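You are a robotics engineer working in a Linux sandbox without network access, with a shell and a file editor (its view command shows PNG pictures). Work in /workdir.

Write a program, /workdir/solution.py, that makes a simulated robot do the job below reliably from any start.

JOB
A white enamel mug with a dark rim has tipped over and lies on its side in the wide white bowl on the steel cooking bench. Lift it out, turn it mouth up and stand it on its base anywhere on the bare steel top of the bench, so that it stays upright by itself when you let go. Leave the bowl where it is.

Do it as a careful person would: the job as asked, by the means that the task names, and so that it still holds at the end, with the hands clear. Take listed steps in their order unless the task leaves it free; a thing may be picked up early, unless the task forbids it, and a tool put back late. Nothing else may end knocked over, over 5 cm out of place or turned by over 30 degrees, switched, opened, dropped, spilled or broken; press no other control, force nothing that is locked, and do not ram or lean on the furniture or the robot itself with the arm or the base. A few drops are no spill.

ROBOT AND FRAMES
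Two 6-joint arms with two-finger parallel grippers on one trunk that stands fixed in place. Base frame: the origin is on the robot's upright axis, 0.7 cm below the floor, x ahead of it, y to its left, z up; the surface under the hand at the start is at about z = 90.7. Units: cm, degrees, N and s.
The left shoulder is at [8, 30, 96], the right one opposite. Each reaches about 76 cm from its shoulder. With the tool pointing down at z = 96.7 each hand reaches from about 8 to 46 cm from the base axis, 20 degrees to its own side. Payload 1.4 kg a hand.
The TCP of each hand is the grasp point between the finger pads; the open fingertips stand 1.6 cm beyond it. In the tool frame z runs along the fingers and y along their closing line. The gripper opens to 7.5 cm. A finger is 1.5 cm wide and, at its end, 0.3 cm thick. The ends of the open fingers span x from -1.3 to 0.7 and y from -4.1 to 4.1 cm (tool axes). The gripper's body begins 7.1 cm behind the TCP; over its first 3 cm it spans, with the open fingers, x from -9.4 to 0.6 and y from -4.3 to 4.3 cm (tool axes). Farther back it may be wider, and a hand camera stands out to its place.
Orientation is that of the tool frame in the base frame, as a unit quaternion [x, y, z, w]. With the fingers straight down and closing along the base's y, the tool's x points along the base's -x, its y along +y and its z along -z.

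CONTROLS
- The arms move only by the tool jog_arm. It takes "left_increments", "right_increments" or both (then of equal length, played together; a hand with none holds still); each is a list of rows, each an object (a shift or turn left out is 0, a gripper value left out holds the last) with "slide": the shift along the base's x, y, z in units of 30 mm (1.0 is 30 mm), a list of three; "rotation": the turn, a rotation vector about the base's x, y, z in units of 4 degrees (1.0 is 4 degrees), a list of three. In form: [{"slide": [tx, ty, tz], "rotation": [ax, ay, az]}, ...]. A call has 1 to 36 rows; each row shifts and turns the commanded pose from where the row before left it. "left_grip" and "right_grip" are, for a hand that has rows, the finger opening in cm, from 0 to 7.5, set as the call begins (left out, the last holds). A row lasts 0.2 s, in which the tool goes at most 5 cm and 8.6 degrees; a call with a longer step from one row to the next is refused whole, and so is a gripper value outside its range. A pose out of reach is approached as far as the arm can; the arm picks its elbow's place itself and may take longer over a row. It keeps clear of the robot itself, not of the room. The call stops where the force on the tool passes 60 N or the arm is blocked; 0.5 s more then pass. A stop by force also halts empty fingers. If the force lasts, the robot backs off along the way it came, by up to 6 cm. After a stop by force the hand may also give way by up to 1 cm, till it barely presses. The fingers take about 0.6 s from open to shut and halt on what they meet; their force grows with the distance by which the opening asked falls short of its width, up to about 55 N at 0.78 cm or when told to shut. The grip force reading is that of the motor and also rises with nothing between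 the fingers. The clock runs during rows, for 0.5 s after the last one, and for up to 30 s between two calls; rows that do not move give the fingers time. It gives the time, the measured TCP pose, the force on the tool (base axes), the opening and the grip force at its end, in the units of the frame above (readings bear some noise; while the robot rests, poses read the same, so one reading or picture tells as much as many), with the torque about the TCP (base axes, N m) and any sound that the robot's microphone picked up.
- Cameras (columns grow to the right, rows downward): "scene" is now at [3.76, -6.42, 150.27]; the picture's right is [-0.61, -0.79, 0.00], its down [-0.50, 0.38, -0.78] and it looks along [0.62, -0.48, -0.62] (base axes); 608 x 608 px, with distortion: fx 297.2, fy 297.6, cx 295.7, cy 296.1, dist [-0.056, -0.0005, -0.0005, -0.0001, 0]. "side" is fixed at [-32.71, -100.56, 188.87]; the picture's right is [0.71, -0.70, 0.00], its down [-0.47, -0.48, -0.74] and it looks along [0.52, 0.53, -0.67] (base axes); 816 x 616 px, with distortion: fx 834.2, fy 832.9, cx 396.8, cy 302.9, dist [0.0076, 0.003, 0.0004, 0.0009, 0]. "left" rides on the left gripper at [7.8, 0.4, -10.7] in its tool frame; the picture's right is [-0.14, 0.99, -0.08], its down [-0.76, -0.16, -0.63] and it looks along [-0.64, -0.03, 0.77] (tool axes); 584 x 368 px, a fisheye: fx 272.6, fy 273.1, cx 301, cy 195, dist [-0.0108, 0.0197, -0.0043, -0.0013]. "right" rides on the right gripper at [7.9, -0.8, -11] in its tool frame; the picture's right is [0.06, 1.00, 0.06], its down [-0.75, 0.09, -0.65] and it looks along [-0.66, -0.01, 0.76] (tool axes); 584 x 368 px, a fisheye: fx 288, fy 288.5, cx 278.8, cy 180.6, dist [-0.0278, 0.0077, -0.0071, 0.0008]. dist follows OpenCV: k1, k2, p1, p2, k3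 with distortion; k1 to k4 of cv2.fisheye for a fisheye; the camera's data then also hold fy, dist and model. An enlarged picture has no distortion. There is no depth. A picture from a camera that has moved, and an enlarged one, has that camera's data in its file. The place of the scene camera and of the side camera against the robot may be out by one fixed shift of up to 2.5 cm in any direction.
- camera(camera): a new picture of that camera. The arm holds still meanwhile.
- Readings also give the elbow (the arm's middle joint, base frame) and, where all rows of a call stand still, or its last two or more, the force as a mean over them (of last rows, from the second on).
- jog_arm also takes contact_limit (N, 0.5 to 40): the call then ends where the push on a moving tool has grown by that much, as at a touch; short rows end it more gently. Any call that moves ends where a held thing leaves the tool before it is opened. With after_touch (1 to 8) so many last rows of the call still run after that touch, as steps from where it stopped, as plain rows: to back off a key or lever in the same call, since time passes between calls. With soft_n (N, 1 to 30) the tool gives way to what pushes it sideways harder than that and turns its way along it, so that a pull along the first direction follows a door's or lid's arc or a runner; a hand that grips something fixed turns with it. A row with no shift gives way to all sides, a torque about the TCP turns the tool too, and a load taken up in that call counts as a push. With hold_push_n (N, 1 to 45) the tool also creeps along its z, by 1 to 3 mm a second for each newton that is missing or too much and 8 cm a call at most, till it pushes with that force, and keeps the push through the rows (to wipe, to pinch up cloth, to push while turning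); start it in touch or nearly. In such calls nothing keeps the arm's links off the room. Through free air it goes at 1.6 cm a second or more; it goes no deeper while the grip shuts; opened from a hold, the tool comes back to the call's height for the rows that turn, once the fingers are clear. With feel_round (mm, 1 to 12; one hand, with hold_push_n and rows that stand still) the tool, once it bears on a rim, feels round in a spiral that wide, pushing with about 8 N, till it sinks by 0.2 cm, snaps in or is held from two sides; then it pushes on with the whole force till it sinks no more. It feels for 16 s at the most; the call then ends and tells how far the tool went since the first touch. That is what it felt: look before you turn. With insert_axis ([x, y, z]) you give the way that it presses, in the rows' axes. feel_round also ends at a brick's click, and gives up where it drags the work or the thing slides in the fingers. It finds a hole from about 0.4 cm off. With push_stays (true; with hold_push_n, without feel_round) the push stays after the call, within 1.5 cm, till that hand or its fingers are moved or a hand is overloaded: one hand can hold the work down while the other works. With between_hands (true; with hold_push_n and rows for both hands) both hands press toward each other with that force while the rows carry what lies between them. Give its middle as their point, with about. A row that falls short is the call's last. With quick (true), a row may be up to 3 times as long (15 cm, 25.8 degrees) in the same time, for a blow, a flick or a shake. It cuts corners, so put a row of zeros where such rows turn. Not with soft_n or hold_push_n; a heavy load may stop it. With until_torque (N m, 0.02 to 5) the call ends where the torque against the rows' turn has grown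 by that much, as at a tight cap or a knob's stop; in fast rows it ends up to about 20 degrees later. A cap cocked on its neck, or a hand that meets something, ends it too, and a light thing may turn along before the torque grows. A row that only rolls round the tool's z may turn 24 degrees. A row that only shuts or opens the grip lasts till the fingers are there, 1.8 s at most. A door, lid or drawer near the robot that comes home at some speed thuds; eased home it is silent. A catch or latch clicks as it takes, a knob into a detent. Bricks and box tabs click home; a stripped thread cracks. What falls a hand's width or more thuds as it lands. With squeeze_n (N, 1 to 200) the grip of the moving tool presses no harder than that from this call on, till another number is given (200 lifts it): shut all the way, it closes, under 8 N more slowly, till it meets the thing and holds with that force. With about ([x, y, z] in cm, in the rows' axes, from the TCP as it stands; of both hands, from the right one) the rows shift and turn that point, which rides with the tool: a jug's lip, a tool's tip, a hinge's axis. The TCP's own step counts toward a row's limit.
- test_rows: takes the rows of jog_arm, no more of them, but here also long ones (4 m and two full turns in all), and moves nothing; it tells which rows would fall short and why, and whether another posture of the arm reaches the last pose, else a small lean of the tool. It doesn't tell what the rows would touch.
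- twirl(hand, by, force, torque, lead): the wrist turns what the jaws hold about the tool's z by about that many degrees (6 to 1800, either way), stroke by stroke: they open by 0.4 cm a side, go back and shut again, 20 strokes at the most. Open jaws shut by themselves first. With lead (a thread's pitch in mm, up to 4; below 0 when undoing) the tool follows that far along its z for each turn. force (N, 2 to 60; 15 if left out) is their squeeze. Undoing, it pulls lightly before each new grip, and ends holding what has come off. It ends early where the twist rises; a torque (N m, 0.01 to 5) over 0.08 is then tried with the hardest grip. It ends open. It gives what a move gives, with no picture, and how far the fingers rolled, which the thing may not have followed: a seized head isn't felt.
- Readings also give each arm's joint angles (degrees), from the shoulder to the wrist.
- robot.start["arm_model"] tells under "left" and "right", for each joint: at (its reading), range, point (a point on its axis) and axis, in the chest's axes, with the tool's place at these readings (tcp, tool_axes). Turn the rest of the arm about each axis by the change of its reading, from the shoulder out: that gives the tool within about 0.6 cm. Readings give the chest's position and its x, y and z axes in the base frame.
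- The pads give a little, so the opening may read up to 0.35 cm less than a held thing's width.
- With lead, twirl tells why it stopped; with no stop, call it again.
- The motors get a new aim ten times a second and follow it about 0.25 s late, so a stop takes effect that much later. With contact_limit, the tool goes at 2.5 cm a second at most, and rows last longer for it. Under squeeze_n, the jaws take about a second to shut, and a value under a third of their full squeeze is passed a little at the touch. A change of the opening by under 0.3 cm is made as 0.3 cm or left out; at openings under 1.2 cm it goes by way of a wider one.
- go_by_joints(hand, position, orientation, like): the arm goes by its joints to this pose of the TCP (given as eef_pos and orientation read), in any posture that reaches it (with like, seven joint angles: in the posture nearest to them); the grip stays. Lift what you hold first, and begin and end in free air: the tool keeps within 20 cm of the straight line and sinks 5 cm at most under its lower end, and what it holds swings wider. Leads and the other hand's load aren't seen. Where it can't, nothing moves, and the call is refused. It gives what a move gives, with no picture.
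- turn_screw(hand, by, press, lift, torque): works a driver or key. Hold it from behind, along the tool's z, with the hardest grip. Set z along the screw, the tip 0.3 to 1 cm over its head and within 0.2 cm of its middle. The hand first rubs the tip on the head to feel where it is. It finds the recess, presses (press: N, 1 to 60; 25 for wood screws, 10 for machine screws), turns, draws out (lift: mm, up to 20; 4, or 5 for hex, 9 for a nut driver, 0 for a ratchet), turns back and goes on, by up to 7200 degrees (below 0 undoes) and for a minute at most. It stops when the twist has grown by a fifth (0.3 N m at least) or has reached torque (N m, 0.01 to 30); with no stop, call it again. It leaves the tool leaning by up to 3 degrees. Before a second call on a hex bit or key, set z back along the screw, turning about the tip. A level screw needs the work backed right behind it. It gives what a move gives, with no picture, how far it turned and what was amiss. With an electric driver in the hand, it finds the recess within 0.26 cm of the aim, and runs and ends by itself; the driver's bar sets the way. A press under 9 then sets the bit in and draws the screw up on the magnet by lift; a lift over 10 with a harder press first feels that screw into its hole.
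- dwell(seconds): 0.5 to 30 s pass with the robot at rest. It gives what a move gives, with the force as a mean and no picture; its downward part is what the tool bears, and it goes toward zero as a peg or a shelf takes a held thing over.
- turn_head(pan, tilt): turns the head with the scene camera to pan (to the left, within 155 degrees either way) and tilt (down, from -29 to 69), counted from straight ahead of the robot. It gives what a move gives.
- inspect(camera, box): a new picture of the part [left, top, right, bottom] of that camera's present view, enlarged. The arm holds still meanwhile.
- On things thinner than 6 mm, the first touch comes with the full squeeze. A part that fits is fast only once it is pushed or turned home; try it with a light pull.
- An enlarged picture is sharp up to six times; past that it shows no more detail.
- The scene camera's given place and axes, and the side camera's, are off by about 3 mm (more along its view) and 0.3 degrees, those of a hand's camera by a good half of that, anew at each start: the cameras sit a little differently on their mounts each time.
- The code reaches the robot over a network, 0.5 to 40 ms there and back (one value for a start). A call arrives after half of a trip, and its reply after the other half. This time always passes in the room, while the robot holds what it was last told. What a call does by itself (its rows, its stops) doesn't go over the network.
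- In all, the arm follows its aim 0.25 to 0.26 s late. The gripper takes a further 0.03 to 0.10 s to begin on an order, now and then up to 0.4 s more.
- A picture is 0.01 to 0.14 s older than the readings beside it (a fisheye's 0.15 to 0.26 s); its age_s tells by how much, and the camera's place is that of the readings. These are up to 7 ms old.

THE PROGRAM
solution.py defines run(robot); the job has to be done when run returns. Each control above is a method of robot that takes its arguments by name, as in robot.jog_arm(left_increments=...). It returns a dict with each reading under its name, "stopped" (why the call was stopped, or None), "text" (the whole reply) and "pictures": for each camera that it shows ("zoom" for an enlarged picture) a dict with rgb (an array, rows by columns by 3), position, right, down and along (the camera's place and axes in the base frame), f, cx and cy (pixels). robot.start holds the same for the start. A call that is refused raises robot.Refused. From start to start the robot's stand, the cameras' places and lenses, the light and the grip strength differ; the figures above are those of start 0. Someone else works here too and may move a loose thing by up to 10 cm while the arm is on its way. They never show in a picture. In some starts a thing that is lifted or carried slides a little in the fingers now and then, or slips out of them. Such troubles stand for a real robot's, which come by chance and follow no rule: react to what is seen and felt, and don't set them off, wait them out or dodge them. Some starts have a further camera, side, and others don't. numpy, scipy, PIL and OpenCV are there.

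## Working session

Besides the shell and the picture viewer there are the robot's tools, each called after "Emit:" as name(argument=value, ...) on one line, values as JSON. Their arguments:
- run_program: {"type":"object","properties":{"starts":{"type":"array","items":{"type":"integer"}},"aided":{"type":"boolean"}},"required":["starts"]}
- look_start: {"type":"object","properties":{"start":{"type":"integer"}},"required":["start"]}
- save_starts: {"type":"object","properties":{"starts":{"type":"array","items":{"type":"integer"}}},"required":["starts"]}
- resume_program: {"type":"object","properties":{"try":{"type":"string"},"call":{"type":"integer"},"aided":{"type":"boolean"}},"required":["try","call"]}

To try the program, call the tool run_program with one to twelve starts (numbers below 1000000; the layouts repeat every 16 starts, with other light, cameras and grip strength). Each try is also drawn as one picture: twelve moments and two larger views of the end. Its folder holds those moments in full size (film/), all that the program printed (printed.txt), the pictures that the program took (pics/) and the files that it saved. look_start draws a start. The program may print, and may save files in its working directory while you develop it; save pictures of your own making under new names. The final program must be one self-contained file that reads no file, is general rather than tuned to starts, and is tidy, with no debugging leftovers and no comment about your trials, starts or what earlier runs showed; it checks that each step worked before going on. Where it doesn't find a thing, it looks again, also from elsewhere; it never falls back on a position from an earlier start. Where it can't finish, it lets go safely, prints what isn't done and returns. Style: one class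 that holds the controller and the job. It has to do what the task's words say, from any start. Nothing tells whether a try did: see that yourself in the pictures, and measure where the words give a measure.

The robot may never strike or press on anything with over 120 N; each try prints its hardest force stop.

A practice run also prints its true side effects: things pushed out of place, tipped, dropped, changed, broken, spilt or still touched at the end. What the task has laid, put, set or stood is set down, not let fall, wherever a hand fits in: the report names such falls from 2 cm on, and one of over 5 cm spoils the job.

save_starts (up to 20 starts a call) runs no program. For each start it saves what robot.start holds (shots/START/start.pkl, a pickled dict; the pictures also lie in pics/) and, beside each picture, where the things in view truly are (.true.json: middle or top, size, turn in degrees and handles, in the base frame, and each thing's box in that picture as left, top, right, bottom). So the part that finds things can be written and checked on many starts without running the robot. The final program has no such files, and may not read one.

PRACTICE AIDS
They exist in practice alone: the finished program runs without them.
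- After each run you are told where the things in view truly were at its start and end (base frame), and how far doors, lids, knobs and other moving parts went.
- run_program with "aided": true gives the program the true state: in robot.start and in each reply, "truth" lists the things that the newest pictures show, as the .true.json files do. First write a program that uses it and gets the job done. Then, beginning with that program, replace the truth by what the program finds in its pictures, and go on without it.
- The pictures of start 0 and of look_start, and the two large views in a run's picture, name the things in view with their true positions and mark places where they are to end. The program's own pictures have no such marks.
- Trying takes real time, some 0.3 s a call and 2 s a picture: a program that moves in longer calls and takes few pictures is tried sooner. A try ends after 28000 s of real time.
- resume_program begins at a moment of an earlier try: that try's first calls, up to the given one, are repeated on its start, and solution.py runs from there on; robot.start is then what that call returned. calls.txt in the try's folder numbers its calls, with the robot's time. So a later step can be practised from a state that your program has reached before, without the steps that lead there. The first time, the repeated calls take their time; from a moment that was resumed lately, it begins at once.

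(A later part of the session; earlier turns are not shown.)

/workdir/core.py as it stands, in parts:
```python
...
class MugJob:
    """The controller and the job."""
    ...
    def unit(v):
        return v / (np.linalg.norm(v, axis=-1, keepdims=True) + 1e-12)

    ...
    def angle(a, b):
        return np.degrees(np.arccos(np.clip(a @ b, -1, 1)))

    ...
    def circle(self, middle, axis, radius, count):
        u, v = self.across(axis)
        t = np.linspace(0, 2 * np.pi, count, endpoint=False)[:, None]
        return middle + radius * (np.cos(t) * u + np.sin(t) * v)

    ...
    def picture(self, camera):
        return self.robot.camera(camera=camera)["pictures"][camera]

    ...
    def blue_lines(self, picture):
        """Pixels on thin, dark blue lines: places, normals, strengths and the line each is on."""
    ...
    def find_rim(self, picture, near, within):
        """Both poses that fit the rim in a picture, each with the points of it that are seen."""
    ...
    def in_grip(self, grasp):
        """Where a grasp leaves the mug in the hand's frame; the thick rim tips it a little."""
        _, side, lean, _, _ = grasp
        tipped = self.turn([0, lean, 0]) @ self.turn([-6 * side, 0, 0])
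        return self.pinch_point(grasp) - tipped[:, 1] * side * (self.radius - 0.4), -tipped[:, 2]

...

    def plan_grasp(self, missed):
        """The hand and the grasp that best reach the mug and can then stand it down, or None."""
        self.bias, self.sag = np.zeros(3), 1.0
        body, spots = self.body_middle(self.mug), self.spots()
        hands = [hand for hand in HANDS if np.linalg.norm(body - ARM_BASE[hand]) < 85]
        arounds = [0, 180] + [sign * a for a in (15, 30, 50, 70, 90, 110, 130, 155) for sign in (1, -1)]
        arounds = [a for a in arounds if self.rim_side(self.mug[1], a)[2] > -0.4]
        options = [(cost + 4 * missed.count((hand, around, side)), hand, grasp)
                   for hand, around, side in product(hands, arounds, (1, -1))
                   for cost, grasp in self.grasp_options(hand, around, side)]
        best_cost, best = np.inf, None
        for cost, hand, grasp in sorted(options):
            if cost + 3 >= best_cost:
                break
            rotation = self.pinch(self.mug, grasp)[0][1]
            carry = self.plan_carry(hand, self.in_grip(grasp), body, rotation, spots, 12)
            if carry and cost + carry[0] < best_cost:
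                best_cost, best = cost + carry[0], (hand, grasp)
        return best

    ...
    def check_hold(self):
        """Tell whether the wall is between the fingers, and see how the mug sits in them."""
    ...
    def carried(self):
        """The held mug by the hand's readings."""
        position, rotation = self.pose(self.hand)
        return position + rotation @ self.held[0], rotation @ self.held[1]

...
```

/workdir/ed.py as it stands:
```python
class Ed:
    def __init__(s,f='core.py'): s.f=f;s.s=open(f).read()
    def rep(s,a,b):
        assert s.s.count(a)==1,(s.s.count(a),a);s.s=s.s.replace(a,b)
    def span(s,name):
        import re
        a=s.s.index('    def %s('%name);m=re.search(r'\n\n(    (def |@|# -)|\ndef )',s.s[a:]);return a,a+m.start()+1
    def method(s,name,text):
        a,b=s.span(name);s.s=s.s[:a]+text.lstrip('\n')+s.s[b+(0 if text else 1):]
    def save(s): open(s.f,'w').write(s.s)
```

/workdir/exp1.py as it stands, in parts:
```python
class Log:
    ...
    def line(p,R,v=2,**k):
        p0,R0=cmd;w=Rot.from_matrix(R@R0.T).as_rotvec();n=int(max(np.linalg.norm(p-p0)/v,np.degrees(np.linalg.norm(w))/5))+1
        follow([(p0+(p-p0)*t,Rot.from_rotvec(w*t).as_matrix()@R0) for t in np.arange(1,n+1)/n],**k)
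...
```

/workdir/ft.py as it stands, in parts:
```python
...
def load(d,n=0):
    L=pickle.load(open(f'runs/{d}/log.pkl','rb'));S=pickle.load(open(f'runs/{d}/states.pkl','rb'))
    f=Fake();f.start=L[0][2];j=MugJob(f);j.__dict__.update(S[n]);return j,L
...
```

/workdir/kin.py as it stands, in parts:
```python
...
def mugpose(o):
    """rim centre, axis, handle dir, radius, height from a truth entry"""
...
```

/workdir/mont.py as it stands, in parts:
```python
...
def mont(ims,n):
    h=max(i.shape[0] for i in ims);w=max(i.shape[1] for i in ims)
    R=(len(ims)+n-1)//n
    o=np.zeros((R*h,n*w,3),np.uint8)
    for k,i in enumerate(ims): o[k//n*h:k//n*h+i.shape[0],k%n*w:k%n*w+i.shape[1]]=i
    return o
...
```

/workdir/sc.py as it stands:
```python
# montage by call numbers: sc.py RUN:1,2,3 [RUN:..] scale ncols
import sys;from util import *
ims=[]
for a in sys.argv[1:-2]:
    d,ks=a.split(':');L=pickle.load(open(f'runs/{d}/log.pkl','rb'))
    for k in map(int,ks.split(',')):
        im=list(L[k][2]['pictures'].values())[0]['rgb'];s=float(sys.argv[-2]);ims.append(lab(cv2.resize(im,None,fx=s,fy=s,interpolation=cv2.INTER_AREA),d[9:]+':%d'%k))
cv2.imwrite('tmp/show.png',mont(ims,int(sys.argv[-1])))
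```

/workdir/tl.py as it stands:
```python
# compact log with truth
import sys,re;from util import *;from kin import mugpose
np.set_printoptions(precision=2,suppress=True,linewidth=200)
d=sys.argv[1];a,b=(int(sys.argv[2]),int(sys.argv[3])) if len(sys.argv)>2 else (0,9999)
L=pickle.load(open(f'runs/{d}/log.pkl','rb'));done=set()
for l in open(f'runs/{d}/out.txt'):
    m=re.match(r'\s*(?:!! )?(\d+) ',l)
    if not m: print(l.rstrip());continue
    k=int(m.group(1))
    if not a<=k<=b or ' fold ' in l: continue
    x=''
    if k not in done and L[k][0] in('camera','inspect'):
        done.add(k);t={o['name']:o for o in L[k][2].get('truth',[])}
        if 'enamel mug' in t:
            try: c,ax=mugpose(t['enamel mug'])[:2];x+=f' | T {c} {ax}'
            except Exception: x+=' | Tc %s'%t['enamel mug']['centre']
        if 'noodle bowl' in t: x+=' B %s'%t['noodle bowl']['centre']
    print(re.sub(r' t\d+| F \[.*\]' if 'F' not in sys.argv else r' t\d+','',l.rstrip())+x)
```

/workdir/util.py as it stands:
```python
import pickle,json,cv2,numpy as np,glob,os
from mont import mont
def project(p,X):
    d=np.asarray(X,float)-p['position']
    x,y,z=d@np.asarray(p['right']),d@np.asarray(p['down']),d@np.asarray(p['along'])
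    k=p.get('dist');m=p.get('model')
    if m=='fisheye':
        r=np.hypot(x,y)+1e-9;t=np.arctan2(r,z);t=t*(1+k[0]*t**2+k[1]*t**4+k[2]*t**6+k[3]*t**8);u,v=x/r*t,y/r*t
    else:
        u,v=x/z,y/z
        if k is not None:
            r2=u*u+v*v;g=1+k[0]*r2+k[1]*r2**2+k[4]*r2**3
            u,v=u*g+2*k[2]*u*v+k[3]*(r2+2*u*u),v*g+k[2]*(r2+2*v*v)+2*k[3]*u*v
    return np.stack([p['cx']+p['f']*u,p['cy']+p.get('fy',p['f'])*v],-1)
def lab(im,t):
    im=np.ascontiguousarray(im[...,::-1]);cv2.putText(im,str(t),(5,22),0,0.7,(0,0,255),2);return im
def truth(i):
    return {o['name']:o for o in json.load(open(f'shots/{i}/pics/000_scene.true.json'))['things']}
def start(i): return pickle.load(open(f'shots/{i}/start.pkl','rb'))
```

View /workdir/runs/011_start24/film.png

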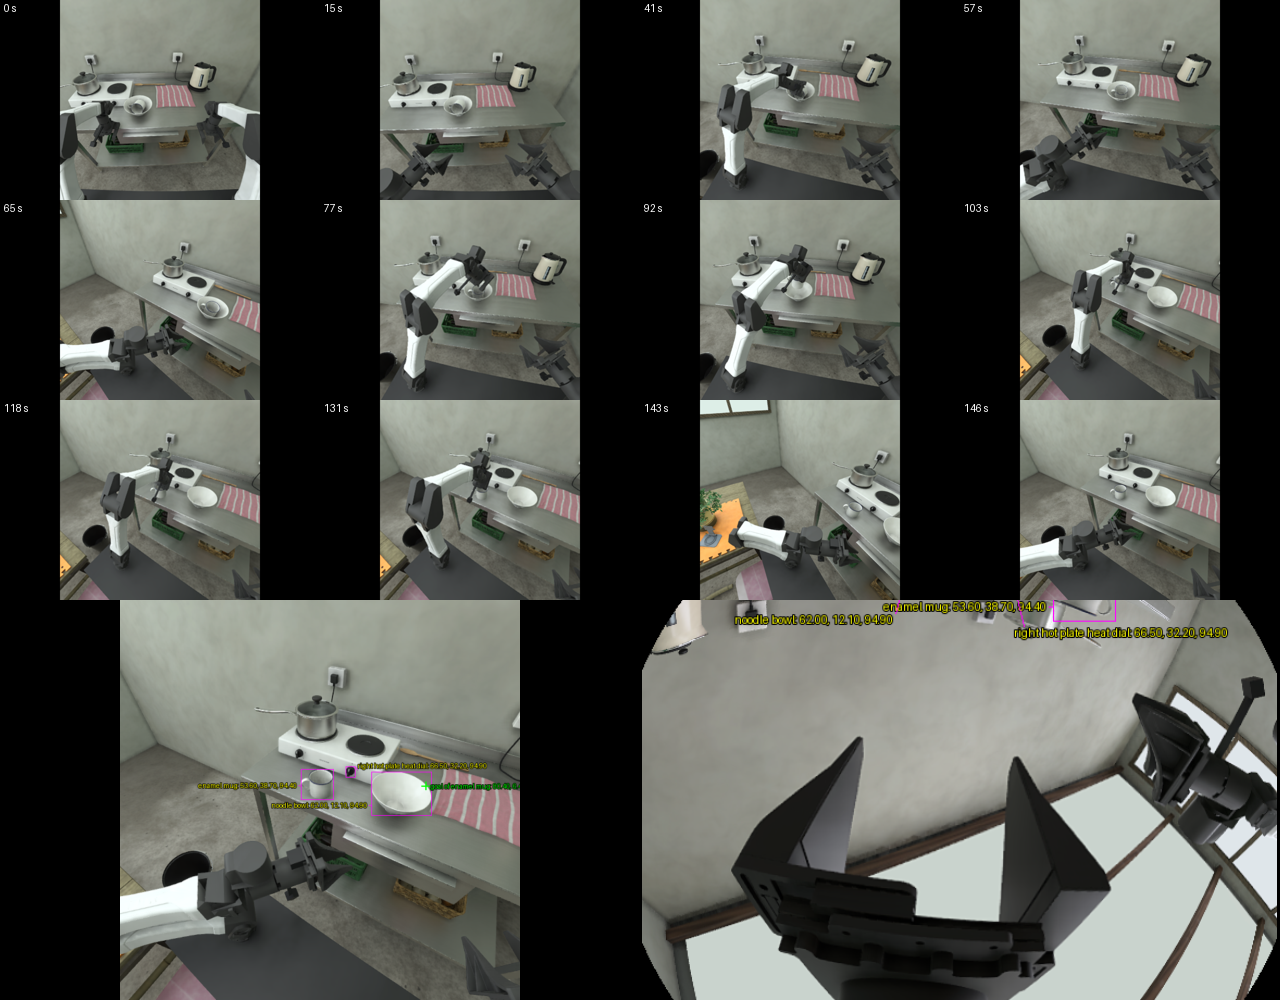

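```bash
cd /workdir && cat kin.py | head -40; cat > slides.py <<'E'
import glob,re,numpy as np
np.set_printoptions(precision=1,suppress=True)
for d in sorted(glob.glob('runs/0*_start*')):
    try: T=open(d+'/out.txt').read().split('\n')
    except: continue
    last=None;gap=None;stage='grip'
    for l in T:
        m=re.search(r'gap (\S+)',l)
        if m: gap=float(m.group(1))
        m=re.search(r' (grip_mug|lift|carry|level|lower) ',l)
        if m: stage=m.group(1)
        if 'check_hold True' in l:
            v=np.array(list(map(float,re.findall(r'-?\d+\.\d+',l))))
            if last is not None:
                b0=last[0][:3]-3.9*last[0][3:6];b1=v[:3]-3.9*v[3:6]
                if np.linalg.norm(b1-b0)>.9: print(d[5:],l.split()[0],'after',stage,'rim',last[0][:3],'->',v[:3],'body d',b1-b0,'%.1f'%np.linalg.norm(b1-b0),'turn %.0f'%np.degrees(np.arccos(min(1,last[0][3:6]@v[3:6]/np.linalg.norm(v[3:6])/np.linalg.norm(last[0][3:6])))),'gap',last[1],gap)
            last=v,gap
        elif 'check_hold False' in l: print(d[5:],'LOST after',stage);last=None
E
python3 slides.py | grep -v '^00[1-5]'
```

```text
import numpy as np, pickle, cv2
from scipy.spatial.transform import Rotation as Rot
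UP=np.array([0,0,1.])
def unit(v): return v/np.linalg.norm(v,axis=-1,keepdims=True)
LO=np.array([-148,-88,16,-88,-88,-118.]);HI=np.array([148,118,175,88,88,118.])
def fk(base,q):
    az,a,b,c,s,r=np.radians(q)
    rad=np.array([np.cos(az),np.sin(az),0])
    pf=a+b-np.radians(103.74);pu=a+b+c-np.pi/2
    R=(Rot.from_euler('z',az)*Rot.from_euler('YXZ',[np.pi/2+pu,s,r])).as_matrix()
    p=base+rad*(2+26.4*np.sin(a)+25.23*np.cos(pf)+7.39*np.cos(pu))+UP*(26.4*np.cos(a)-25.23*np.sin(pf)-7.39*np.sin(pu))
    return p+R@[4.38,0,16.64],R
def ik(base,p,R):
    w=p-R@[4.38,0,16.64]-base
    az=np.arctan2(w[1],w[0]);M=Rot.from_euler('z',-az).as_matrix()@R
    b=np.arctan2(M[0,2],M[2,2])%(2*np.pi);s=-np.arcsin(M[1,2]);r=np.arctan2(M[1,0],M[1,1]);pu=b-np.pi/2
    x=np.hypot(w[0],w[1])-2-7.39*np.cos(pu);z=w[2]+7.39*np.sin(pu)
    c=(x*x+z*z-26.4**2-25.23**2)/(2*26.4*25.23)
    bend=np.arccos(np.clip(c,-1,1))
    a=np.arctan2(x,z)-np.arctan2(25.23*np.sin(bend),26.4+25.23*np.cos(bend))
    e=bend+np.radians(13.74)
    return np.degrees([az,a,e,b-a-e,s,r])
def mugpose(o):
    """rim centre, axis, handle dir, radius, height from a truth entry"""
    c=np.array(o['centre']);sz=np.array(o['size']);ya=np.radians(o['yaw']);t=np.radians(o['tilt']);h=np.array(o['handles'][0])-c
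    best=None
    for el in np.radians(np.arange(-89,89,.25)):
        x=np.array([np.cos(ya)*np.cos(el),np.sin(ya)*np.cos(el),np.sin(el)])
        u=unit(UP-x*x[2]);v=np.cross(u,x);k=np.cos(t)/u[2]
        if abs(k)>1: continue
        for sg in(1,-1):
            z=k*u+sg*np.sqrt(1-k*k)*v;y=np.cross(z,x)
            ext=abs(x[2])*sz[0]+abs(y[2])*sz[1]+abs(z[2])*sz[2]
            e=(ext-(o['foot_top_z'][1]-o['foot_top_z'][0]))**2+np.sum((x*.487*sz[0]+z*.125*sz[2]-h)**2)
            if best is None or e<best[0]: best=(e,x,z)
    e,x,z=best
    return c-x*(sz[0]-sz[1])/2+z*sz[2]/2,z,x,sz[1]/2,sz[2],e
007_start2 LOST after grip
007_start2 72 after grip_mug rim [-0.4 -3.6 -1. ] -> [-0.3 -3.5  0.3] body d [-0.5  0.5  1.7] 1.9 turn 12 gap 0.7 0.61
007_start3 39 after grip_mug rim [ 0.4 -3.8 -2. ] -> [-0.4 -3.8 -1. ] body d [-0.7  0.1  0.7] 1.0 turn 4 gap 0.81 0.78
007_start39 69 after level rim [-0.1 -3.4 -0.8] -> [-0.7 -4.4  0.6] body d [-0.5 -1.   1.4] 1.8 turn 1 gap 0.69 0.66
008_start8 41 after lift rim [ 0.   3.5 -1.1] -> [-0.6  3.5 -0.3] body d [-0.9 -0.1  1.2] 1.5 turn 7 gap 0.81 0.65
008_start8 65 after level rim [-0.6  3.6 -0.2] -> [-1.2  4.1  0.6] body d [-0.7  0.5  0.8] 1.2 turn 1 gap 0.65 0.64
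009_start18 46 after grip_mug rim [-0.2 -3.6 -1.6] -> [ 1.1 -2.8 -0.6] body d [0.9 2.5 0.4] 2.7 turn 27 gap 0.95 0.42
009_start18 52 after grip_mug rim [ 1.1 -2.8 -0.6] -> [-0.  -3.6  2.1] body d [-2.8 -1.8  4.5] 5.6 turn 40 gap 0.42 0.42
009_start24 LOST after grip_mug
009_start3 75 after lift rim [-0.8 -3.8 -2.2] -> [-0.8 -3.7 -1.8] body d [-0.6  0.1  0.8] 1.0 turn 10 gap 0.91 0.73
010_start24 46 after lift rim [-0.2 -3.2 -1.6] -> [-0.8 -3.3 -0.7] body d [-0.8 -0.2  1.2] 1.5 turn 6 gap 0.78 0.65
010_start25 38 after grip_mug rim [-0.8  3.9 -1.8] -> [-1.4  4.1 -1.3] body d [-0.8  0.4  0.6] 1.0 turn 4 gap 0.78 0.78
010_start26 75 after level rim [-0.5  3.3 -1.6] -> [-1.1  3.9 -0.8] body d [-0.6  0.6  0.8] 1.2 turn 1 gap 0.72 0.72
010_start27 34 after grip_mug rim [-0.1 -4.2 -1.7] -> [-0.7 -4.1  0.2] body d [-1.8 -0.2  2.8] 3.3 turn 23 gap 0.92 0.64
010_start28 36 after grip_mug rim [-0.4 -4.  -1.8] -> [-1.1 -4.3  0.2] body d [-1.4 -0.5  2.4] 2.8 turn 13 gap 0.84 0.64
010_start30 36 after grip_mug rim [-0.5  4.1 -1.6] -> [0.1 4.1 0.4] body d [ 0.4 -0.4  2. ] 2.1 turn 7 gap 0.74 0.55
010_start31 34 after grip_mug rim [ 0.  -4.  -1.4] -> [ 0.2 -3.9  3.2] body d [-1.3  1.2  5.3] 5.6 turn 28 gap 0.8 0.42
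010_start32 45 after lift rim [-0.7  3.2 -1.4] -> [-2.2  4.8  0.4] body d [-1.6  1.5  1.8] 2.9 turn 1 gap 0.74 0.71
010_start32 65 after level rim [-2.2  4.8  0.4] -> [-1.4  3.9 -0.6] body d [ 0.9 -0.9 -1. ] 1.6 turn 1 gap 0.71 0.71
011_start24 40 after lift rim [-0.8  3.2 -1.4] -> [-2.2  4.5  0.6] body d [-1.6  1.4  2.1] 3.0 turn 4 gap 0.85 0.8
```

```bash
cd /workdir && cat ft.py; cat > v1.py <<'E'
from ft import *
from util import *
import sys
ims=[]
for a in sys.argv[1:]:
    d,ks=a.split(':')
    job,L=load(d,0)
    for k in map(int,ks.split(',')):
        pic=list(L[k][2]['pictures'].values())[0]
        im=pic['rgb'].copy()
        px,n,s,l=job.blue_lines(pic)
        im2=im.copy()
        for p,w in zip(px,s): cv2.circle(im2,(int(p[0]),int(p[1])),0,(255,0,0) if w>0.4*s.max() else (255,255,0),-1)
        for mug,seen in job.find_rim(pic,pic['position']+13*pic['along'],12)[:1]:
            for p in job.project(pic,job.circle(*mug,job.radius,60)): cv2.circle(im2,(int(p[0]),int(p[1])),1,(0,255,0),-1)
            print(d,k,len(seen),np.linalg.norm(mug[0]-pic['position']))
        ims+=[lab(im,d+':%d'%k),lab(im2,'')]
cv2.imwrite('tmp/show.png',mont(ims,2))
E
python3 v1.py 011_start24:38,40 010_start32:45 010_start31:34
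```

```text
from plantest import *
def load(d,n=0):
    L=pickle.load(open(f'runs/{d}/log.pkl','rb'));S=pickle.load(open(f'runs/{d}/states.pkl','rb'))
    f=Fake();f.start=L[0][2];j=MugJob(f);j.__dict__.update(S[n]);return j,L
def draw(j,p,ms):
    im=np.ascontiguousarray(p['rgb']).copy()
    for m,c in zip(ms,((255,0,0),(0,255,0),(255,255,0))):
        if m:
            for q in j.project(p,j.circle(*m,j.radius,50)): cv2.circle(im,tuple(np.rint(q).astype(int).tolist()),1,c,-1)
    return im
if __name__=='__main__':
    np.set_printoptions(precision=2);ims=[]
    for d,k,c,a in (('007_start2',30,[58.87,6.21,96.94],[-.96,-.29,.02]),('007_start2',65,[58.74,6.42,97.55],[-.96,-.16,.22]),('007_start3',32,[67.18,8.78,97.17],[-.87,.27,.42]),('007_start2',70,44,0),('007_start3',37,55,0),('007_start3',41,55,0)):
        j,L=load(d);p=L[k][2]['pictures']['left'];j.hand='left';j.picture=lambda c:p;j.reading=L[k-1][2]
        if a==0: j.held=j.in_grip((0,1,c,0));ex=j.carried()
        else: ex=np.array(c),j.unit(np.array(a))
        m=j.follow(ex);print(d,k,ex,m,[len(s) for _,s in j.find_rim(p,ex[0],3.5)],j.track(p,ex,3.5,40,21) is not None)
        tr=j.track;j.track=lambda *a:None
        rs=np.random.default_rng(1);o=[j.follow((m[0]+rs.normal(0,.6,3),j.unit(m[1]+rs.normal(0,.1,3)))) for _ in range(8)]
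        print('   perturbed',np.array([np.linalg.norm(x[0]-m[0]) for x in o]),np.array([j.angle(x[1],m[1]) for x in o]).round())
        ims.append(lab(draw(j,p,[ex,m])[:300,60:460],k))
    cv2.imwrite('tmp/show.png',mont(ims,3))
011_start24 38 15 14.231939011170658
011_start24 40 28 15.60046034174071
010_start32 45 24 16.243445243509044
010_start31 34 35 16.902559548191746
```

View /workdir/tmp/show.png

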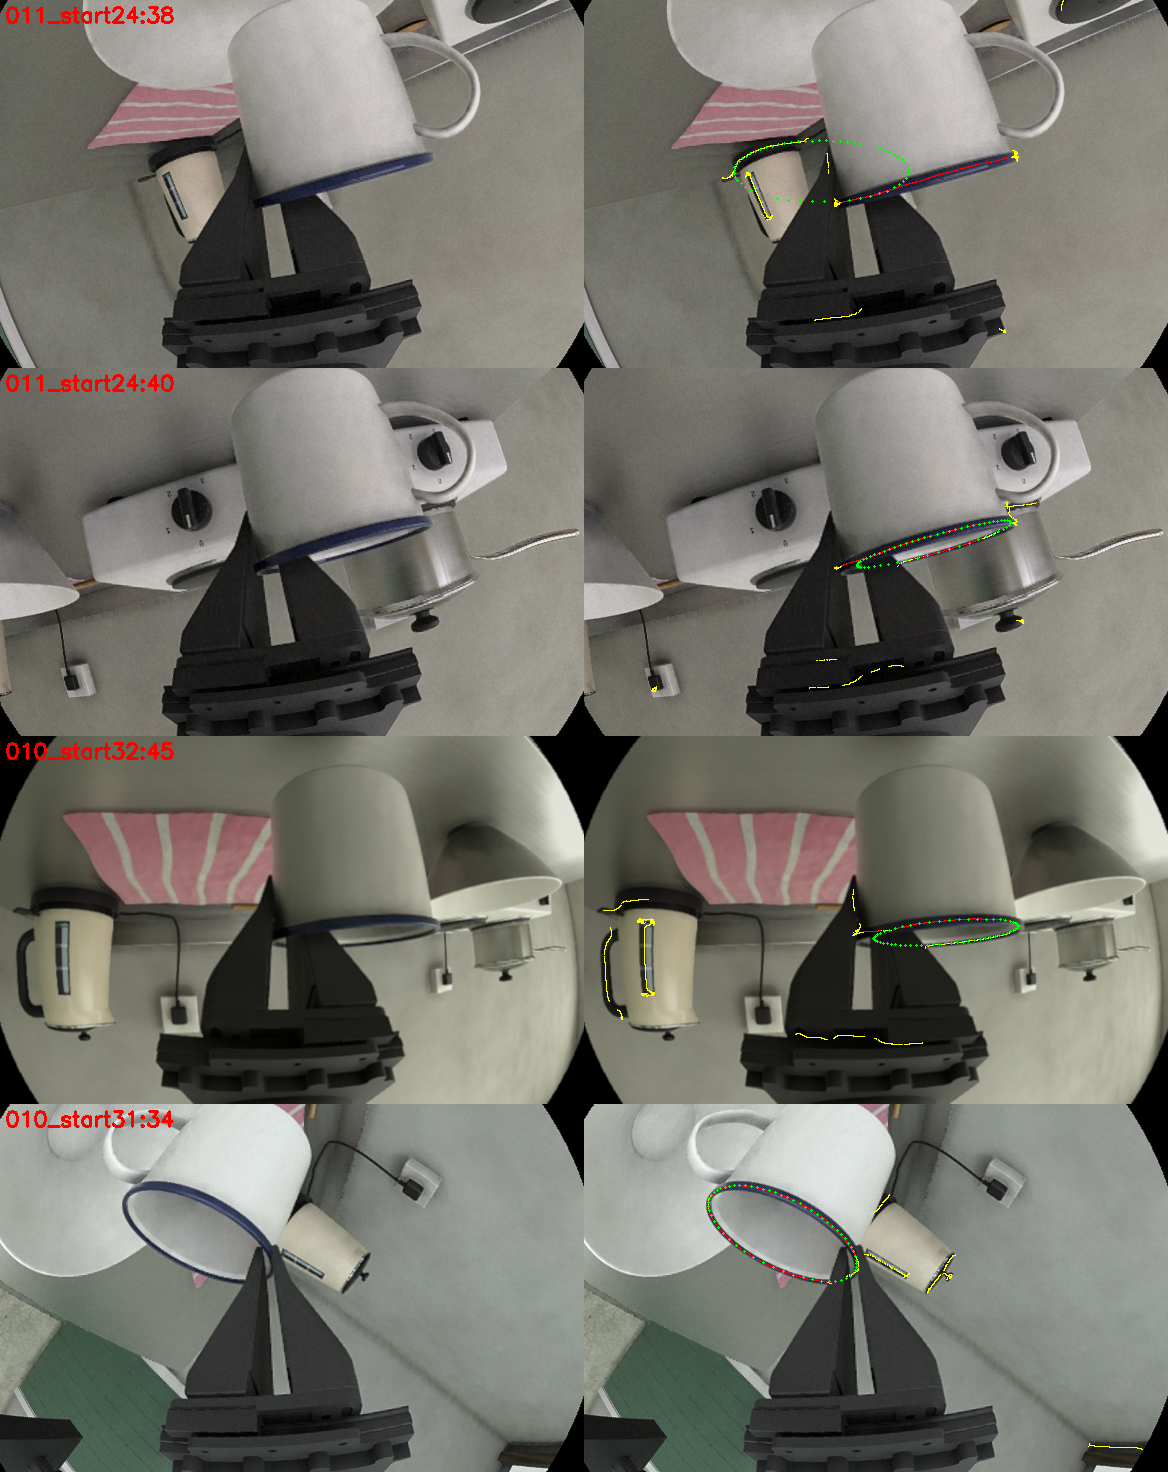

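```bash
cd /workdir && python3 tl.py 010_start31 29 36 F | cut -c1-240; python3 - <<'E'
import pickle
L=pickle.load(open('/workdir/runs/010_start31/log.pkl','rb'))
rows=L[33][1]['left_increments'];print(len(rows),rows[5])
open('/workdir/solution.py','w').write('''
import numpy as np
ROWS=%r
def run(robot):
    def show(r,t):
        c=robot.camera(camera='left')
        m=[o for o in c['truth'] if o['name']=='enamel mug'][0]
        print(t,r['time_s'],np.round(np.array(m['centre'])-r['left_eef_pos'],1),m['tilt'],r['left_eef_pos'][2],r['left_finger_gap'],r['left_gripper_force'])
    show(robot.dwell(seconds=0.5),'rest')
    show(robot.dwell(seconds=4),'rest')
    for k in range(0,len(ROWS),2): show(robot.jog_arm(left_increments=ROWS[k:k+2]),k)
    show(robot.dwell(seconds=4),'rest')
'''%rows)
E
```

```text
29 move True at [62.26 14.58 100.91] err [-0.40 0.06 0.19] q [-15  27  84  13  14  70] gap 3.80 gf 0 F [-5.5, 1.5, -1.4]
30 track ([59.01 14.78 98.18],[-0.87 -0.22 0.43]) | T [58.81 15.31 98.52] [-0.9  -0.2   0.39] B [62.3, 16.2, 95.1]
30 follow ([59.01 14.78 98.18],[-0.87 -0.22 0.43])
30 reach_rim True
31 move True at [62.57 14.54 101.42] err [-0.09 0.02 0.70] q [-15  27  84  12  13  70] gap 0.80 gf 57 F [-3.2, 0.3, 0.6]
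32 track None | T [59.2  13.72 99.42] [-0.75 -0.4   0.53] B [62.3, 16.2, 95.1]
32 follow ([58.96 14.47 99.16],[-0.73 -0.40 0.56])
32 check_hold True held ([0.01 -4.04 -1.36],[-0.75 -0.13 -0.65]) bias [-0.59 -1.80 -0.60]
32 grip_mug True
33 move True at [62.13 14.87 111.29] err [-0.54 0.32 -1.16] q [-15  32  52  44  14  69] gap 0.42 gf 57 F [-11.9, 2.8, -10.0]
34 track ([61.65 13.00 106.63],[-0.93 -0.04 0.38]) | T [ 61.29  13.58 107.07] [-0.94 -0.02  0.34] B [62.4, 15.8, 95.1]
34 follow ([61.65 13.00 106.63],[-0.93 -0.04 0.38])
34 check_hold True held ([0.16 -3.90 3.21],[-0.38 -0.39 -0.84]) bias [-0.59 -1.80 -0.60]
15 {'slide': [7.791029647800466e-06, 6.820680629123406e-05, 0.3258449638479135], 'rotation': [0.0, 0.0, 0.0]}
```

Emit:
resume_program(try="010_start31", call=32, aided=true)

```text
start 31: the program ran to its end; ended at 61 s after 22 calls; force stops 0; side effects: none; picture: runs/012_start31/film.png
truly, at the start (base frame, cm): enamel mug middle [62.2, 17.8, 97.1], turned 100.0 degrees; cooking bench top top [79.6, 9.1, 90.9], turned -89.0 degrees; noodle bowl middle [62.3, 16.2, 95.1], turned 10.0 degrees; right hot plate heat dial middle [66.8, 35.5, 95.2], turned to 210.0 degrees (shut 210.0, open 0.0); cooking bench drawer middle [64.0, 8.9, 76.9], slid to 0.0 (shut 0.0, open 49.5); left hot plate heat dial middle [66.5, 58.5, 95.2], turned to 210.0 degrees (shut 210.0, open 0.0)
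truly, at the end (base frame, cm): enamel mug middle [61.0, 17.1, 96.8], turned 142.0 degrees; cooking bench top top [79.6, 9.1, 90.9], turned -89.0 degrees; noodle bowl middle [62.2, 16.2, 95.1], turned 10.0 degrees; right hot plate heat dial middle [66.8, 35.5, 95.2], turned to 210.0 degrees (shut 210.0, open 0.0); cooking bench drawer middle [64.0, 8.9, 76.9], slid to 0.0 (shut 0.0, open 49.5); dish cloth middle [81.0, -10.9, 91.0], its own corners [[65.4, 4.7, 91.0], [65.4, -25.5, 91.1], [95.8, -26.0, 91.0], [95.7, 4.3, 91.0]], 100% lying open; wooden spoon middle [97.9, 9.3, 91.7], turned 91.0 degrees; hot plate middle [80.7, 47.1, 95.1], turned -89.0 degrees
truly, parts that move: right hot plate heat dial turns from 210 (shut) to 0 (open) degrees: 210 at the start, 210 to 210 on the way, 210 at the end; cooking bench drawer slides from 0 (shut) to 495 (open) mm: 0 at the start, 0 to 0 on the way, 0 at the end; left hot plate heat dial turns from 210 (shut) to 0 (open) degrees: 210 at the start, 210 to 210 on the way, 210 at the end
rest 44.1 [-1.1  2.2 -4.3] 58 101.42 0.8 56.6
rest 48.6 [-1.1  2.2 -4.3] 58 101.42 0.8 57.0
0 49.5 [-1.2  2.3 -4.4] 57 101.49 0.8 56.6
2 50.5 [-1.4  2.3 -4.3] 55 102.19 0.8 57.0
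4 51.4 [-1.4  2.1 -4.4] 55 103.95 0.8 57.3
6 53.0 [ -1.3   2.5 -10.1] 19 106.94 0.0 43.5
8 53.9 [ -1.3   2.5 -12.3] 19 109.14 0.0 43.5
10 54.9 [ -1.2   2.6 -14.4] 19 111.21 0.0 44.1
12 55.8 [ -1.3   2.5 -15.6] 19 112.42 0.0 43.7
14 56.5 [ -1.3   2.5 -15.8] 19 112.62 0.0 44.2
rest 61.0 [ -1.3   2.5 -15.8] 19 112.63 0.0 43.9
```

```bash
cd /workdir && cp core.py tmp/core_v4.py && head -20 plantest.py && python3 - <<'E'
from ed import Ed
e=Ed()
e.rep('''"""Fit the rim's circle to rays found on it; edge on, its near arc, held close to the guess."""''','''"""Fit the rim's circle to rays found on it; edge on, chiefly its near arc, close to the guess."""''')
e.rep("np.argmax(rays @ ring.T - behind, 1)","np.argmax(rays @ ring.T - 5e-4 * behind, 1)")
e.rep('''        if mug:
            return mug
        pixels, _''','''        if mug and self.angle(mug[1], self.unit(picture["position"] - mug[0])) < 70:
            return mug
        expected = expected[0], (mug or expected)[1]
        pixels, _''')
e.save()
E
cat > v2.py <<'E'
# replay check_hold on logged pictures with old and new code
import sys,glob,re,pickle,importlib.util,numpy as np
from kin import mugpose
from multiprocessing import Pool
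np.set_printoptions(precision=1,suppress=True)
def mod(f):
    s=importlib.util.spec_from_file_location('m',f);m=importlib.util.module_from_spec(s);s.loader.exec_module(m);return m
class Fake: pass
def one(d):
    L=pickle.load(open(d+'/log.pkl','rb'));S=pickle.load(open(d+'/states.pkl','rb'));out=[]
    for f in ('tmp/core_v4.py','core.py'):
        r=Fake();r.start=L[0][2];j=mod(f).MugJob(r);j.__dict__.update(S[0]);E=[]
        for l in open(d+'/out.txt'):
            w=l.split()
            if 'plan_grasp' in l and w[3]!='None': j.hand=w[3][1:].split(',')[0];j.held=j.in_grip(eval(w[3][w[3].index(',')+1:-1]))
            if 'check_hold True' in l:
                k=int(w[0]);p=L[k][2]['pictures'][j.hand];j.picture=lambda c:p
                j.reading=[x[2] for x in L[:k] if x[0] in('jog_arm','dwell')][-1];j.check_hold()
                t={o['name']:o for o in L[k][2].get('truth',[])}
                try: c,ax=mugpose(t['enamel mug'])[:2]
                except Exception: continue
                m=j.carried();E.append((np.linalg.norm(m[0]-p['position'])-np.linalg.norm(c-p['position']),j.angle(m[1],ax),j.held[0][2]))
        out.append(np.array(E))
    return d,out
for d,(a,b) in Pool(8).map(one,sorted(glob.glob('runs/008*')+glob.glob('runs/009*')+glob.glob('runs/010*')+glob.glob('runs/011*'))):
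    if np.abs(a-b)[:,2].max()>.25 or np.abs(a-b)[:,1].max()>2.5: print(d[5:],'z',a[:,2],b[:,2],'ang',a[:,1].round(),b[:,1].round())
E
python3 v2.py
```

```text
import sys,time
from util import *;from kin import mugpose
import core;from core import *
np.set_printoptions(precision=1,suppress=True,linewidth=200)
class Fake: pass
def make(i):
    f=Fake();f.start=start(i);j=MugJob(f);t=truth(i)
    c,a,hx,r,h,_=mugpose(t['enamel mug']);j.radius=r*1.01;j.mug=c-a*.15,a;j.handle=hx
    b=t['cooking bench top'];ya=np.radians(b['yaw']);ex=np.array([np.cos(ya),np.sin(ya),0]);ey=np.cross(UP,ex);o=np.array(b['top'])-31.3*ey
    j.bench_z=o[2];B=np.r_[t['noodle bowl']['centre'][:2],o[2]];j.bowl=B,9.45;u0=(B-o)@ex;j.edge=o+ex*u0,ey
    U,V=np.meshgrid(MAP_ALONG+u0,MAP_INWARD);th=((U<-14)&(V>20))|((U>4.5)&(V>17.5))|(V>48)
    j.clutter=(ndimage.distance_transform_edt(~th)-ndimage.distance_transform_edt(th))*CELL;j.steel=np.maximum(j.clutter,0);j.scene=f.start['pictures']['scene']
    return j
if __name__=='__main__':
  for i in sorted(map(int,sys.argv[1:] or os.listdir('shots'))):
    if not os.path.exists(f'shots/{i}/start.pkl'): continue
    j=make(i);t=time.time();pl=j.plan_grasp([]);t=time.time()-t
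    if not pl: print(i,'NONE');continue
    h,g=pl;pose=j.pinch(j.mug,g)[0];room,cl=j.leeway(h,[pose,j.viewpoint(g)],OPEN_GAP)
    c,spot,path=j.plan_carry(h,j.in_grip(g),j.body_middle(j.mug),pose[1],j.spots(),150);r2,c2=j.leeway(h,path,3)multiprocessing.pool.RemoteTraceback: 
"""
Traceback (most recent call last):
  File "/workdir/v2.py", line 15, in one
    if 'plan_grasp' in l and w[3]!='None': j.hand=w[3][1:].split(',')[0];j.held=j.in_grip(eval(w[3][w[3].index(',')+1:-1]))
                                                                                ~~~~~~~~~^^^^^^^^^^^^^^^^^^^^^^^^^^^^^^^^^^
  File "/workdir/tmp/core_v4.py", line 691, in in_grip
    _, side, lean, _, _ = grasp
    ^^^^^^^^^^^^^^^^^^^
ValueError: not enough values to unpack (expected 5, got 4)
"""

The above exception was the direct cause of the following exception:

Traceback (most recent call last):
  File "/workdir/v2.py", line 25, in <module>
    for d,(a,b) in Pool(8).map(one,sorted(glob.glob('runs/008*')+glob.glob('runs/009*')+glob.glob('runs/010*')+glob.glob('runs/011*'))):
                   ~~~~~~~~~~~^^^^^^^^^^^^^^^^^^^^^^^^^^^^^^^^^^^^^^^^^^^^^^^^^^^^^^^^^^^^^^^^^^^^^^^^^^^^^^^^^^^^^^^^^^^^^^^^^^^^^^^^^
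ValueError: not enough values to unpack (expected 5, got 4)
```

```bash
cd /workdir && sed -i "s/j.held=j.in_grip(eval(w\[3\]\[w\[3\].index(',')+1:-1\]))/j.held=j.in_grip((eval(w[3][w[3].index(',')+1:-1])+(1.5,))[:5])/" v2.py && OMP_NUM_THREADS=1 python3 v2.py
```

```text
008_start11 z [-0.8 -0.7 -0.7 -0.9] [-1.3 -1.2 -1.2 -1.1] ang [2. 2. 1. 2.] [3. 4. 2. 3.]
008_start4 z [-0.8 -0.5 -0.8 -0.6] [-1.2 -1.2 -1.1 -1.1] ang [1. 1. 3. 3.] [2. 3. 5. 5.]
008_start7 z [1.3 1.6 2.1 2.4 2.4] [-0.2 -0.   0.   0.1  0.1] ang [42. 41. 14. 13. 13.] [11. 46. 44. 41. 40.]
008_start8 z [-1.1 -1.1  0.4 -0.2  0.7] [-1.1 -1.1 -1.2 -1.1 -1.2] ang [0. 1. 2. 2. 2.] [5. 5. 3. 3. 4.]
009_start18 z [-1.5  2.1  2.1  2.5  2.2  2.6] [-1.8  2.1  2.1  2.5  2.2  2.6] ang [4. 2. 2. 6. 4. 4.] [10.  2.  2.  6.  4.  4.]
009_start21 z [-1.6 -1.6 -1.5 -1.  -1.4 -1.3] [-1.9 -1.9 -1.9 -1.9 -2.  -2. ] ang [1. 2. 2. 0. 1. 2.] [0. 1. 1. 2. 2. 4.]
009_start3 z [-2.4 -2.2 -2.2 -1.8 -1.8 -1.8 -1.9 -1.7] [-2.4 -2.2 -2.2 -2.1 -2.1 -2.1 -2.1 -2.2] ang [8. 7. 6. 5. 5. 5. 5. 6.] [8. 7. 6. 4. 5. 4. 4. 5.]
010_start24 z [-1.6 -1.6 -1.6 -0.7 -0.5 -0.4] [-1.4 -1.5 -1.5 -1.1 -1.  -1. ] ang [5. 4. 4. 5. 4. 2.] [2. 3. 4. 6. 5. 4.]
010_start25 z [-1.8 -1.3 -1.3 -1.1 -1.3 -1.4] [-1.7 -1.9 -1.8 -1.5 -1.5 -1.5] ang [3. 3. 3. 4. 5. 4.] [6. 1. 1. 5. 4. 5.]
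010_start26 z [-1.6 -1.6 -1.6 -1.5 -1.6 -1.6 -0.8] [-1.7 -1.7 -1.7 -1.8 -1.8 -1.9 -1.9] ang [3. 3. 3. 6. 4. 4. 6.] [4. 5. 5. 7. 6. 6. 8.]
010_start31 z [-1.4  3.2  3.2  3.5  3.6  3.4] [-1.7  3.2  3.2  3.5  3.6  3.4] ang [2. 3. 3. 1. 0. 1.] [5. 3. 3. 1. 0. 1.]
010_start32 z [-1.3 -1.4 -1.4  0.4 -0.6] [-1.7 -1.6 -1.5 -1.5 -1.5] ang [2. 3. 3. 2. 2.] [3. 1. 1. 4. 3.]
010_start34 z [-1.4 -1.3 -1.2 -1.3 -1.3 -1.3] [-1.8 -1.3 -1.2 -1.3 -1.2 -1.3] ang [5. 5. 5. 6. 4. 4.] [12.  5.  5.  6.  4.  4.]
011_start24 z [-1.4 -1.4 -1.4  0.5  0.6  0.4  0.4] [-1.5 -1.5 -1.5 -1.3 -1.2 -1.1 -1.1] ang [4. 4. 4. 3. 2. 4. 5.] [5. 4. 4. 2. 2. 3. 7.]
```

```bash
cd /workdir && python3 tl.py 008_start7 0 200 | grep -E "plan_grasp|check_hold|track " | tail -14 | cut -c1-200; ks=$(grep check_hold runs/008_start7/out.txt | cut -d' ' -f1 | head -4| paste -sd,); python3 sc.py 008_start7:$ks 0.6 2
```

```text
32 track None | T [67.63 10.08 97.04] [-0.98 -0.01  0.21] B [70.9, 10.2, 95.1]
35 track None | T [68.32  8.67 97.1 ] [-0.93 -0.33  0.16] B [71.4, 10.3, 95.1]
35 check_hold True held ([0.80 -3.93 0.07],[-0.86 -0.31 -0.40]) bias [-0.92 -1.60 0.18]
37 track None | T [ 69.16   8.32 104.17] [-0.84 -0.54  0.  ] B [71.7, 10.3, 95.1]
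37 check_hold True held ([0.85 -3.73 0.59],[-0.90 -0.32 -0.29]) bias [-0.92 -1.60 0.18]
40 track None | T [ 65.49  31.83 100.11] [0.08 0.03 1.  ] B [71.7, 10.3, 95.1]
40 check_hold True held ([0.73 -3.98 0.51],[-0.88 -0.33 -0.34]) bias [-0.92 -1.60 0.18]
44 track ([66.17 33.14 99.74],[0.08 -0.00 1.00]) | T [ 65.51  31.7  100.14] [ 0.09 -0.01  1.  ] B [71.7, 10.3, 95.1]
46 track None | T [65.83 31.76 99.92] [0.01 0.01 1.  ] B [71.7, 10.3, 95.1]
46 check_hold True held ([0.65 -3.89 0.58],[-0.88 -0.32 -0.35]) bias [-0.58 -1.63 1.52]
50 track ([66.34 33.08 99.68],[0.00 -0.01 1.00]) | T [65.74 31.78 99.95] [-0.01  0.01  1.  ] B [71.7, 10.3, 95.1]
62 track None | T [66.04 31.82 98.49] [-0.06  0.03  1.  ] B [71.7, 10.3, 95.1]
62 check_hold True held ([0.54 -3.79 0.63],[-0.89 -0.30 -0.35]) bias [-0.43 -1.52 1.48]
81 track ([66.86 33.01 98.21],[-0.01 -0.00 1.00]) | T [66.61 31.78 98.35] [0. 0. 1.] B [71.7, 10.3, 95.1]
```

View /workdir/tmp/show.png

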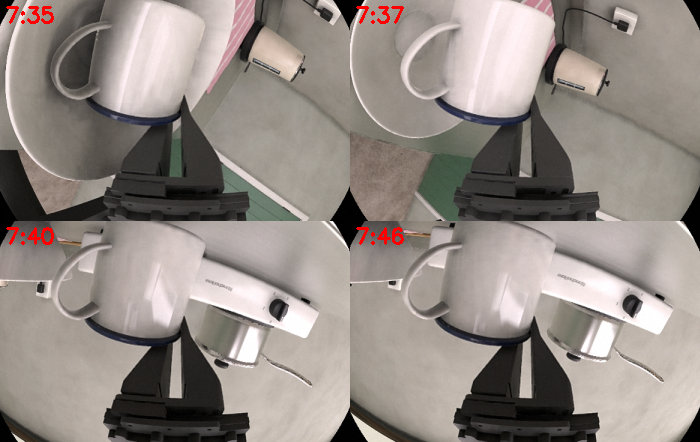

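```bash
cd /workdir && cat > v3.py <<'E'
import glob,pickle,numpy as np
from multiprocessing import Pool
from core import *
from kin import mugpose
np.set_printoptions(precision=1,suppress=True)
class Fake: pass
def one(d):
    L=pickle.load(open(d+'/log.pkl','rb'));S=pickle.load(open(d+'/states.pkl','rb'));out=[]
    r=Fake();r.start=L[0][2];j=MugJob(r);j.__dict__.update(S[0])
    for k,(n,a,o) in enumerate(L):
        if n=='camera' and a['camera']!='scene':
            p=o['pictures'][a['camera']];t={x['name']:x for x in o['truth']}
            try: c,ax=mugpose(t['enamel mug'])[:2]
            except Exception: continue
            f=j.find_rim(p,c,7)
            if not f: continue
            m,seen=max(f,key=lambda x:x[0][1]@ax);line=m[0]-p['position'];s=(seen-m[0])@j.unit(line-m[1]*(line@m[1]))/j.radius
            out.append((d[5:],k,j.angle(ax,j.unit(p['position']-c)),j.angle(m[1],-j.unit(line)),j.angle(m[1],ax),np.linalg.norm(m[0]-c),len(seen),(s<-.6).sum(),(s>.6).sum()))
    return out
R=sum(Pool(8).map(one,sorted(glob.glob('runs/00[789]*')+glob.glob('runs/01[01]*'))),[])
print(len(R))
for x in R:
    if x[6]>=19 and (x[4]>10 or x[5]>2.8 or x[7]<6): print('%s %d trueview %.0f view %.0f aerr %.0f perr %.1f seen %d near %d far %d'%x)
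E
OMP_NUM_THREADS=1 python3 v3.py
```

```text
438
007_start2 30 trueview 88 view 89 aerr 4 perr 3.8 seen 24 near 8 far 10
007_start3 32 trueview 93 view 90 aerr 8 perr 8.1 seen 26 near 9 far 10
007_start3 34 trueview 94 view 88 aerr 9 perr 5.6 seen 24 near 7 far 11
007_start39 30 trueview 92 view 89 aerr 5 perr 1.7 seen 21 near 5 far 9
007_start39 39 trueview 94 view 88 aerr 7 perr 1.3 seen 24 near 5 far 11
007_start39 41 trueview 93 view 89 aerr 7 perr 1.9 seen 19 near 5 far 10
007_start39 69 trueview 92 view 89 aerr 6 perr 5.5 seen 30 near 8 far 8
008_start13 41 trueview 85 view 89 aerr 8 perr 2.8 seen 31 near 9 far 8
008_start3 56 trueview 99 view 89 aerr 18 perr 3.0 seen 20 near 7 far 10
008_start3 60 trueview 100 view 88 aerr 21 perr 2.8 seen 21 near 7 far 9
008_start3 67 trueview 98 view 90 aerr 8 perr 5.6 seen 30 near 10 far 11
008_start3 88 trueview 88 view 88 aerr 27 perr 6.9 seen 19 near 4 far 10
008_start6 50 trueview 91 view 89 aerr 3 perr 2.9 seen 20 near 8 far 8
008_start6 68 trueview 94 view 89 aerr 5 perr 3.9 seen 20 near 7 far 9
008_start7 35 trueview 110 view 74 aerr 42 perr 2.5 seen 21 near 0 far 10
008_start7 37 trueview 110 view 75 aerr 41 perr 2.8 seen 21 near 0 far 10
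008_start7 40 trueview 108 view 75 aerr 41 perr 3.1 seen 20 near 0 far 11
008_start7 62 trueview 109 view 80 aerr 38 perr 5.3 seen 20 near 0 far 11
008_start9 41 trueview 93 view 89 aerr 3 perr 4.4 seen 23 near 7 far 9
009_start16 46 trueview 87 view 90 aerr 7 perr 5.0 seen 31 near 10 far 11
009_start16 52 trueview 88 view 90 aerr 6 perr 3.1 seen 21 near 6 far 10
009_start16 71 trueview 88 view 86 aerr 1 perr 4.0 seen 20 near 10 far 8
009_start17 38 trueview 89 view 88 aerr 7 perr 1.6 seen 24 near 2 far 9
009_start17 44 trueview 89 view 87 aerr 7 perr 1.6 seen 23 near 2 far 9
009_start17 47 trueview 93 view 87 aerr 14 perr 2.1 seen 20 near 1 far 9
009_start17 53 trueview 91 view 89 aerr 12 perr 3.2 seen 24 near 9 far 10
009_start17 73 trueview 91 view 88 aerr 13 perr 2.2 seen 21 near 1 far 10
009_start18 44 trueview 92 view 88 aerr 7 perr 0.9 seen 19 near 3 far 9
009_start19 36 trueview 99 view 90 aerr 11 perr 2.1 seen 21 near 6 far 10
009_start19 38 trueview 98 view 88 aerr 12 perr 0.7 seen 28 near 7 far 11
009_start19 44 trueview 99 view 89 aerr 12 perr 0.5 seen 29 near 8 far 11
009_start19 53 trueview 94 view 87 aerr 9 perr 1.7 seen 23 near 0 far 11
009_start19 59 trueview 92 view 90 aerr 4 perr 5.5 seen 33 near 10 far 11
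009_start19 65 trueview 92 view 87 aerr 7 perr 1.8 seen 23 near 0 far 11
009_start19 82 trueview 95 view 87 aerr 5 perr 1.0 seen 21 near 1 far 10
009_start22 48 trueview 101 view 89 aerr 10 perr 3.2 seen 19 near 7 far 10
009_start22 78 trueview 104 view 88 aerr 14 perr 2.0 seen 23 near 5 far 10
009_start24 159 trueview 73 view 72 aerr 3 perr 1.1 seen 25 near 4 far 10
009_start24 161 trueview 75 view 74 aerr 3 perr 1.5 seen 20 near 2 far 10
009_start3 64 trueview 99 view 89 aerr 11 perr 1.6 seen 27 near 9 far 11
009_start3 66 trueview 97 view 89 aerr 11 perr 2.4 seen 20 near 4 far 10
009_start3 72 trueview 97 view 89 aerr 11 perr 1.2 seen 22 near 4 far 9
009_start7 46 trueview 93 view 88 aerr 7 perr 1.3 seen 24 near 3 far 10
009_start7 55 trueview 92 view 89 aerr 7 perr 1.2 seen 24 near 5 far 10
009_start7 76 trueview 93 view 88 aerr 8 perr 1.0 seen 23 near 3 far 9
010_start32 45 trueview 82 view 82 aerr 2 perr 2.9 seen 24 near 10 far 8
010_start33 36 trueview 89 view 88 aerr 8 perr 4.9 seen 25 near 8 far 10
010_start33 44 trueview 92 view 89 aerr 8 perr 4.5 seen 23 near 9 far 9
010_start33 71 trueview 93 view 88 aerr 13 perr 1.8 seen 21 near 3 far 11
010_start35 34 trueview 106 view 88 aerr 19 perr 3.4 seen 20 near 5 far 8
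010_start35 36 trueview 104 view 88 aerr 19 perr 4.6 seen 21 near 5 far 8
010_start35 44 trueview 95 view 86 aerr 8 perr 0.6 seen 21 near 0 far 10
010_start35 50 trueview 92 view 87 aerr 8 perr 1.2 seen 21 near 0 far 9
010_start35 56 trueview 91 view 89 aerr 4 perr 3.0 seen 20 near 7 far 10
010_start35 76 trueview 95 view 87 aerr 5 perr 1.0 seen 25 near 0 far 10
011_start24 30 trueview 89 view 89 aerr 2 perr 3.2 seen 22 near 8 far 10
011_start24 40 trueview 86 view 84 aerr 3 perr 2.9 seen 26 near 11 far 10
011_start24 46 trueview 85 view 84 aerr 2 perr 2.9 seen 25 near 11 far 10
```

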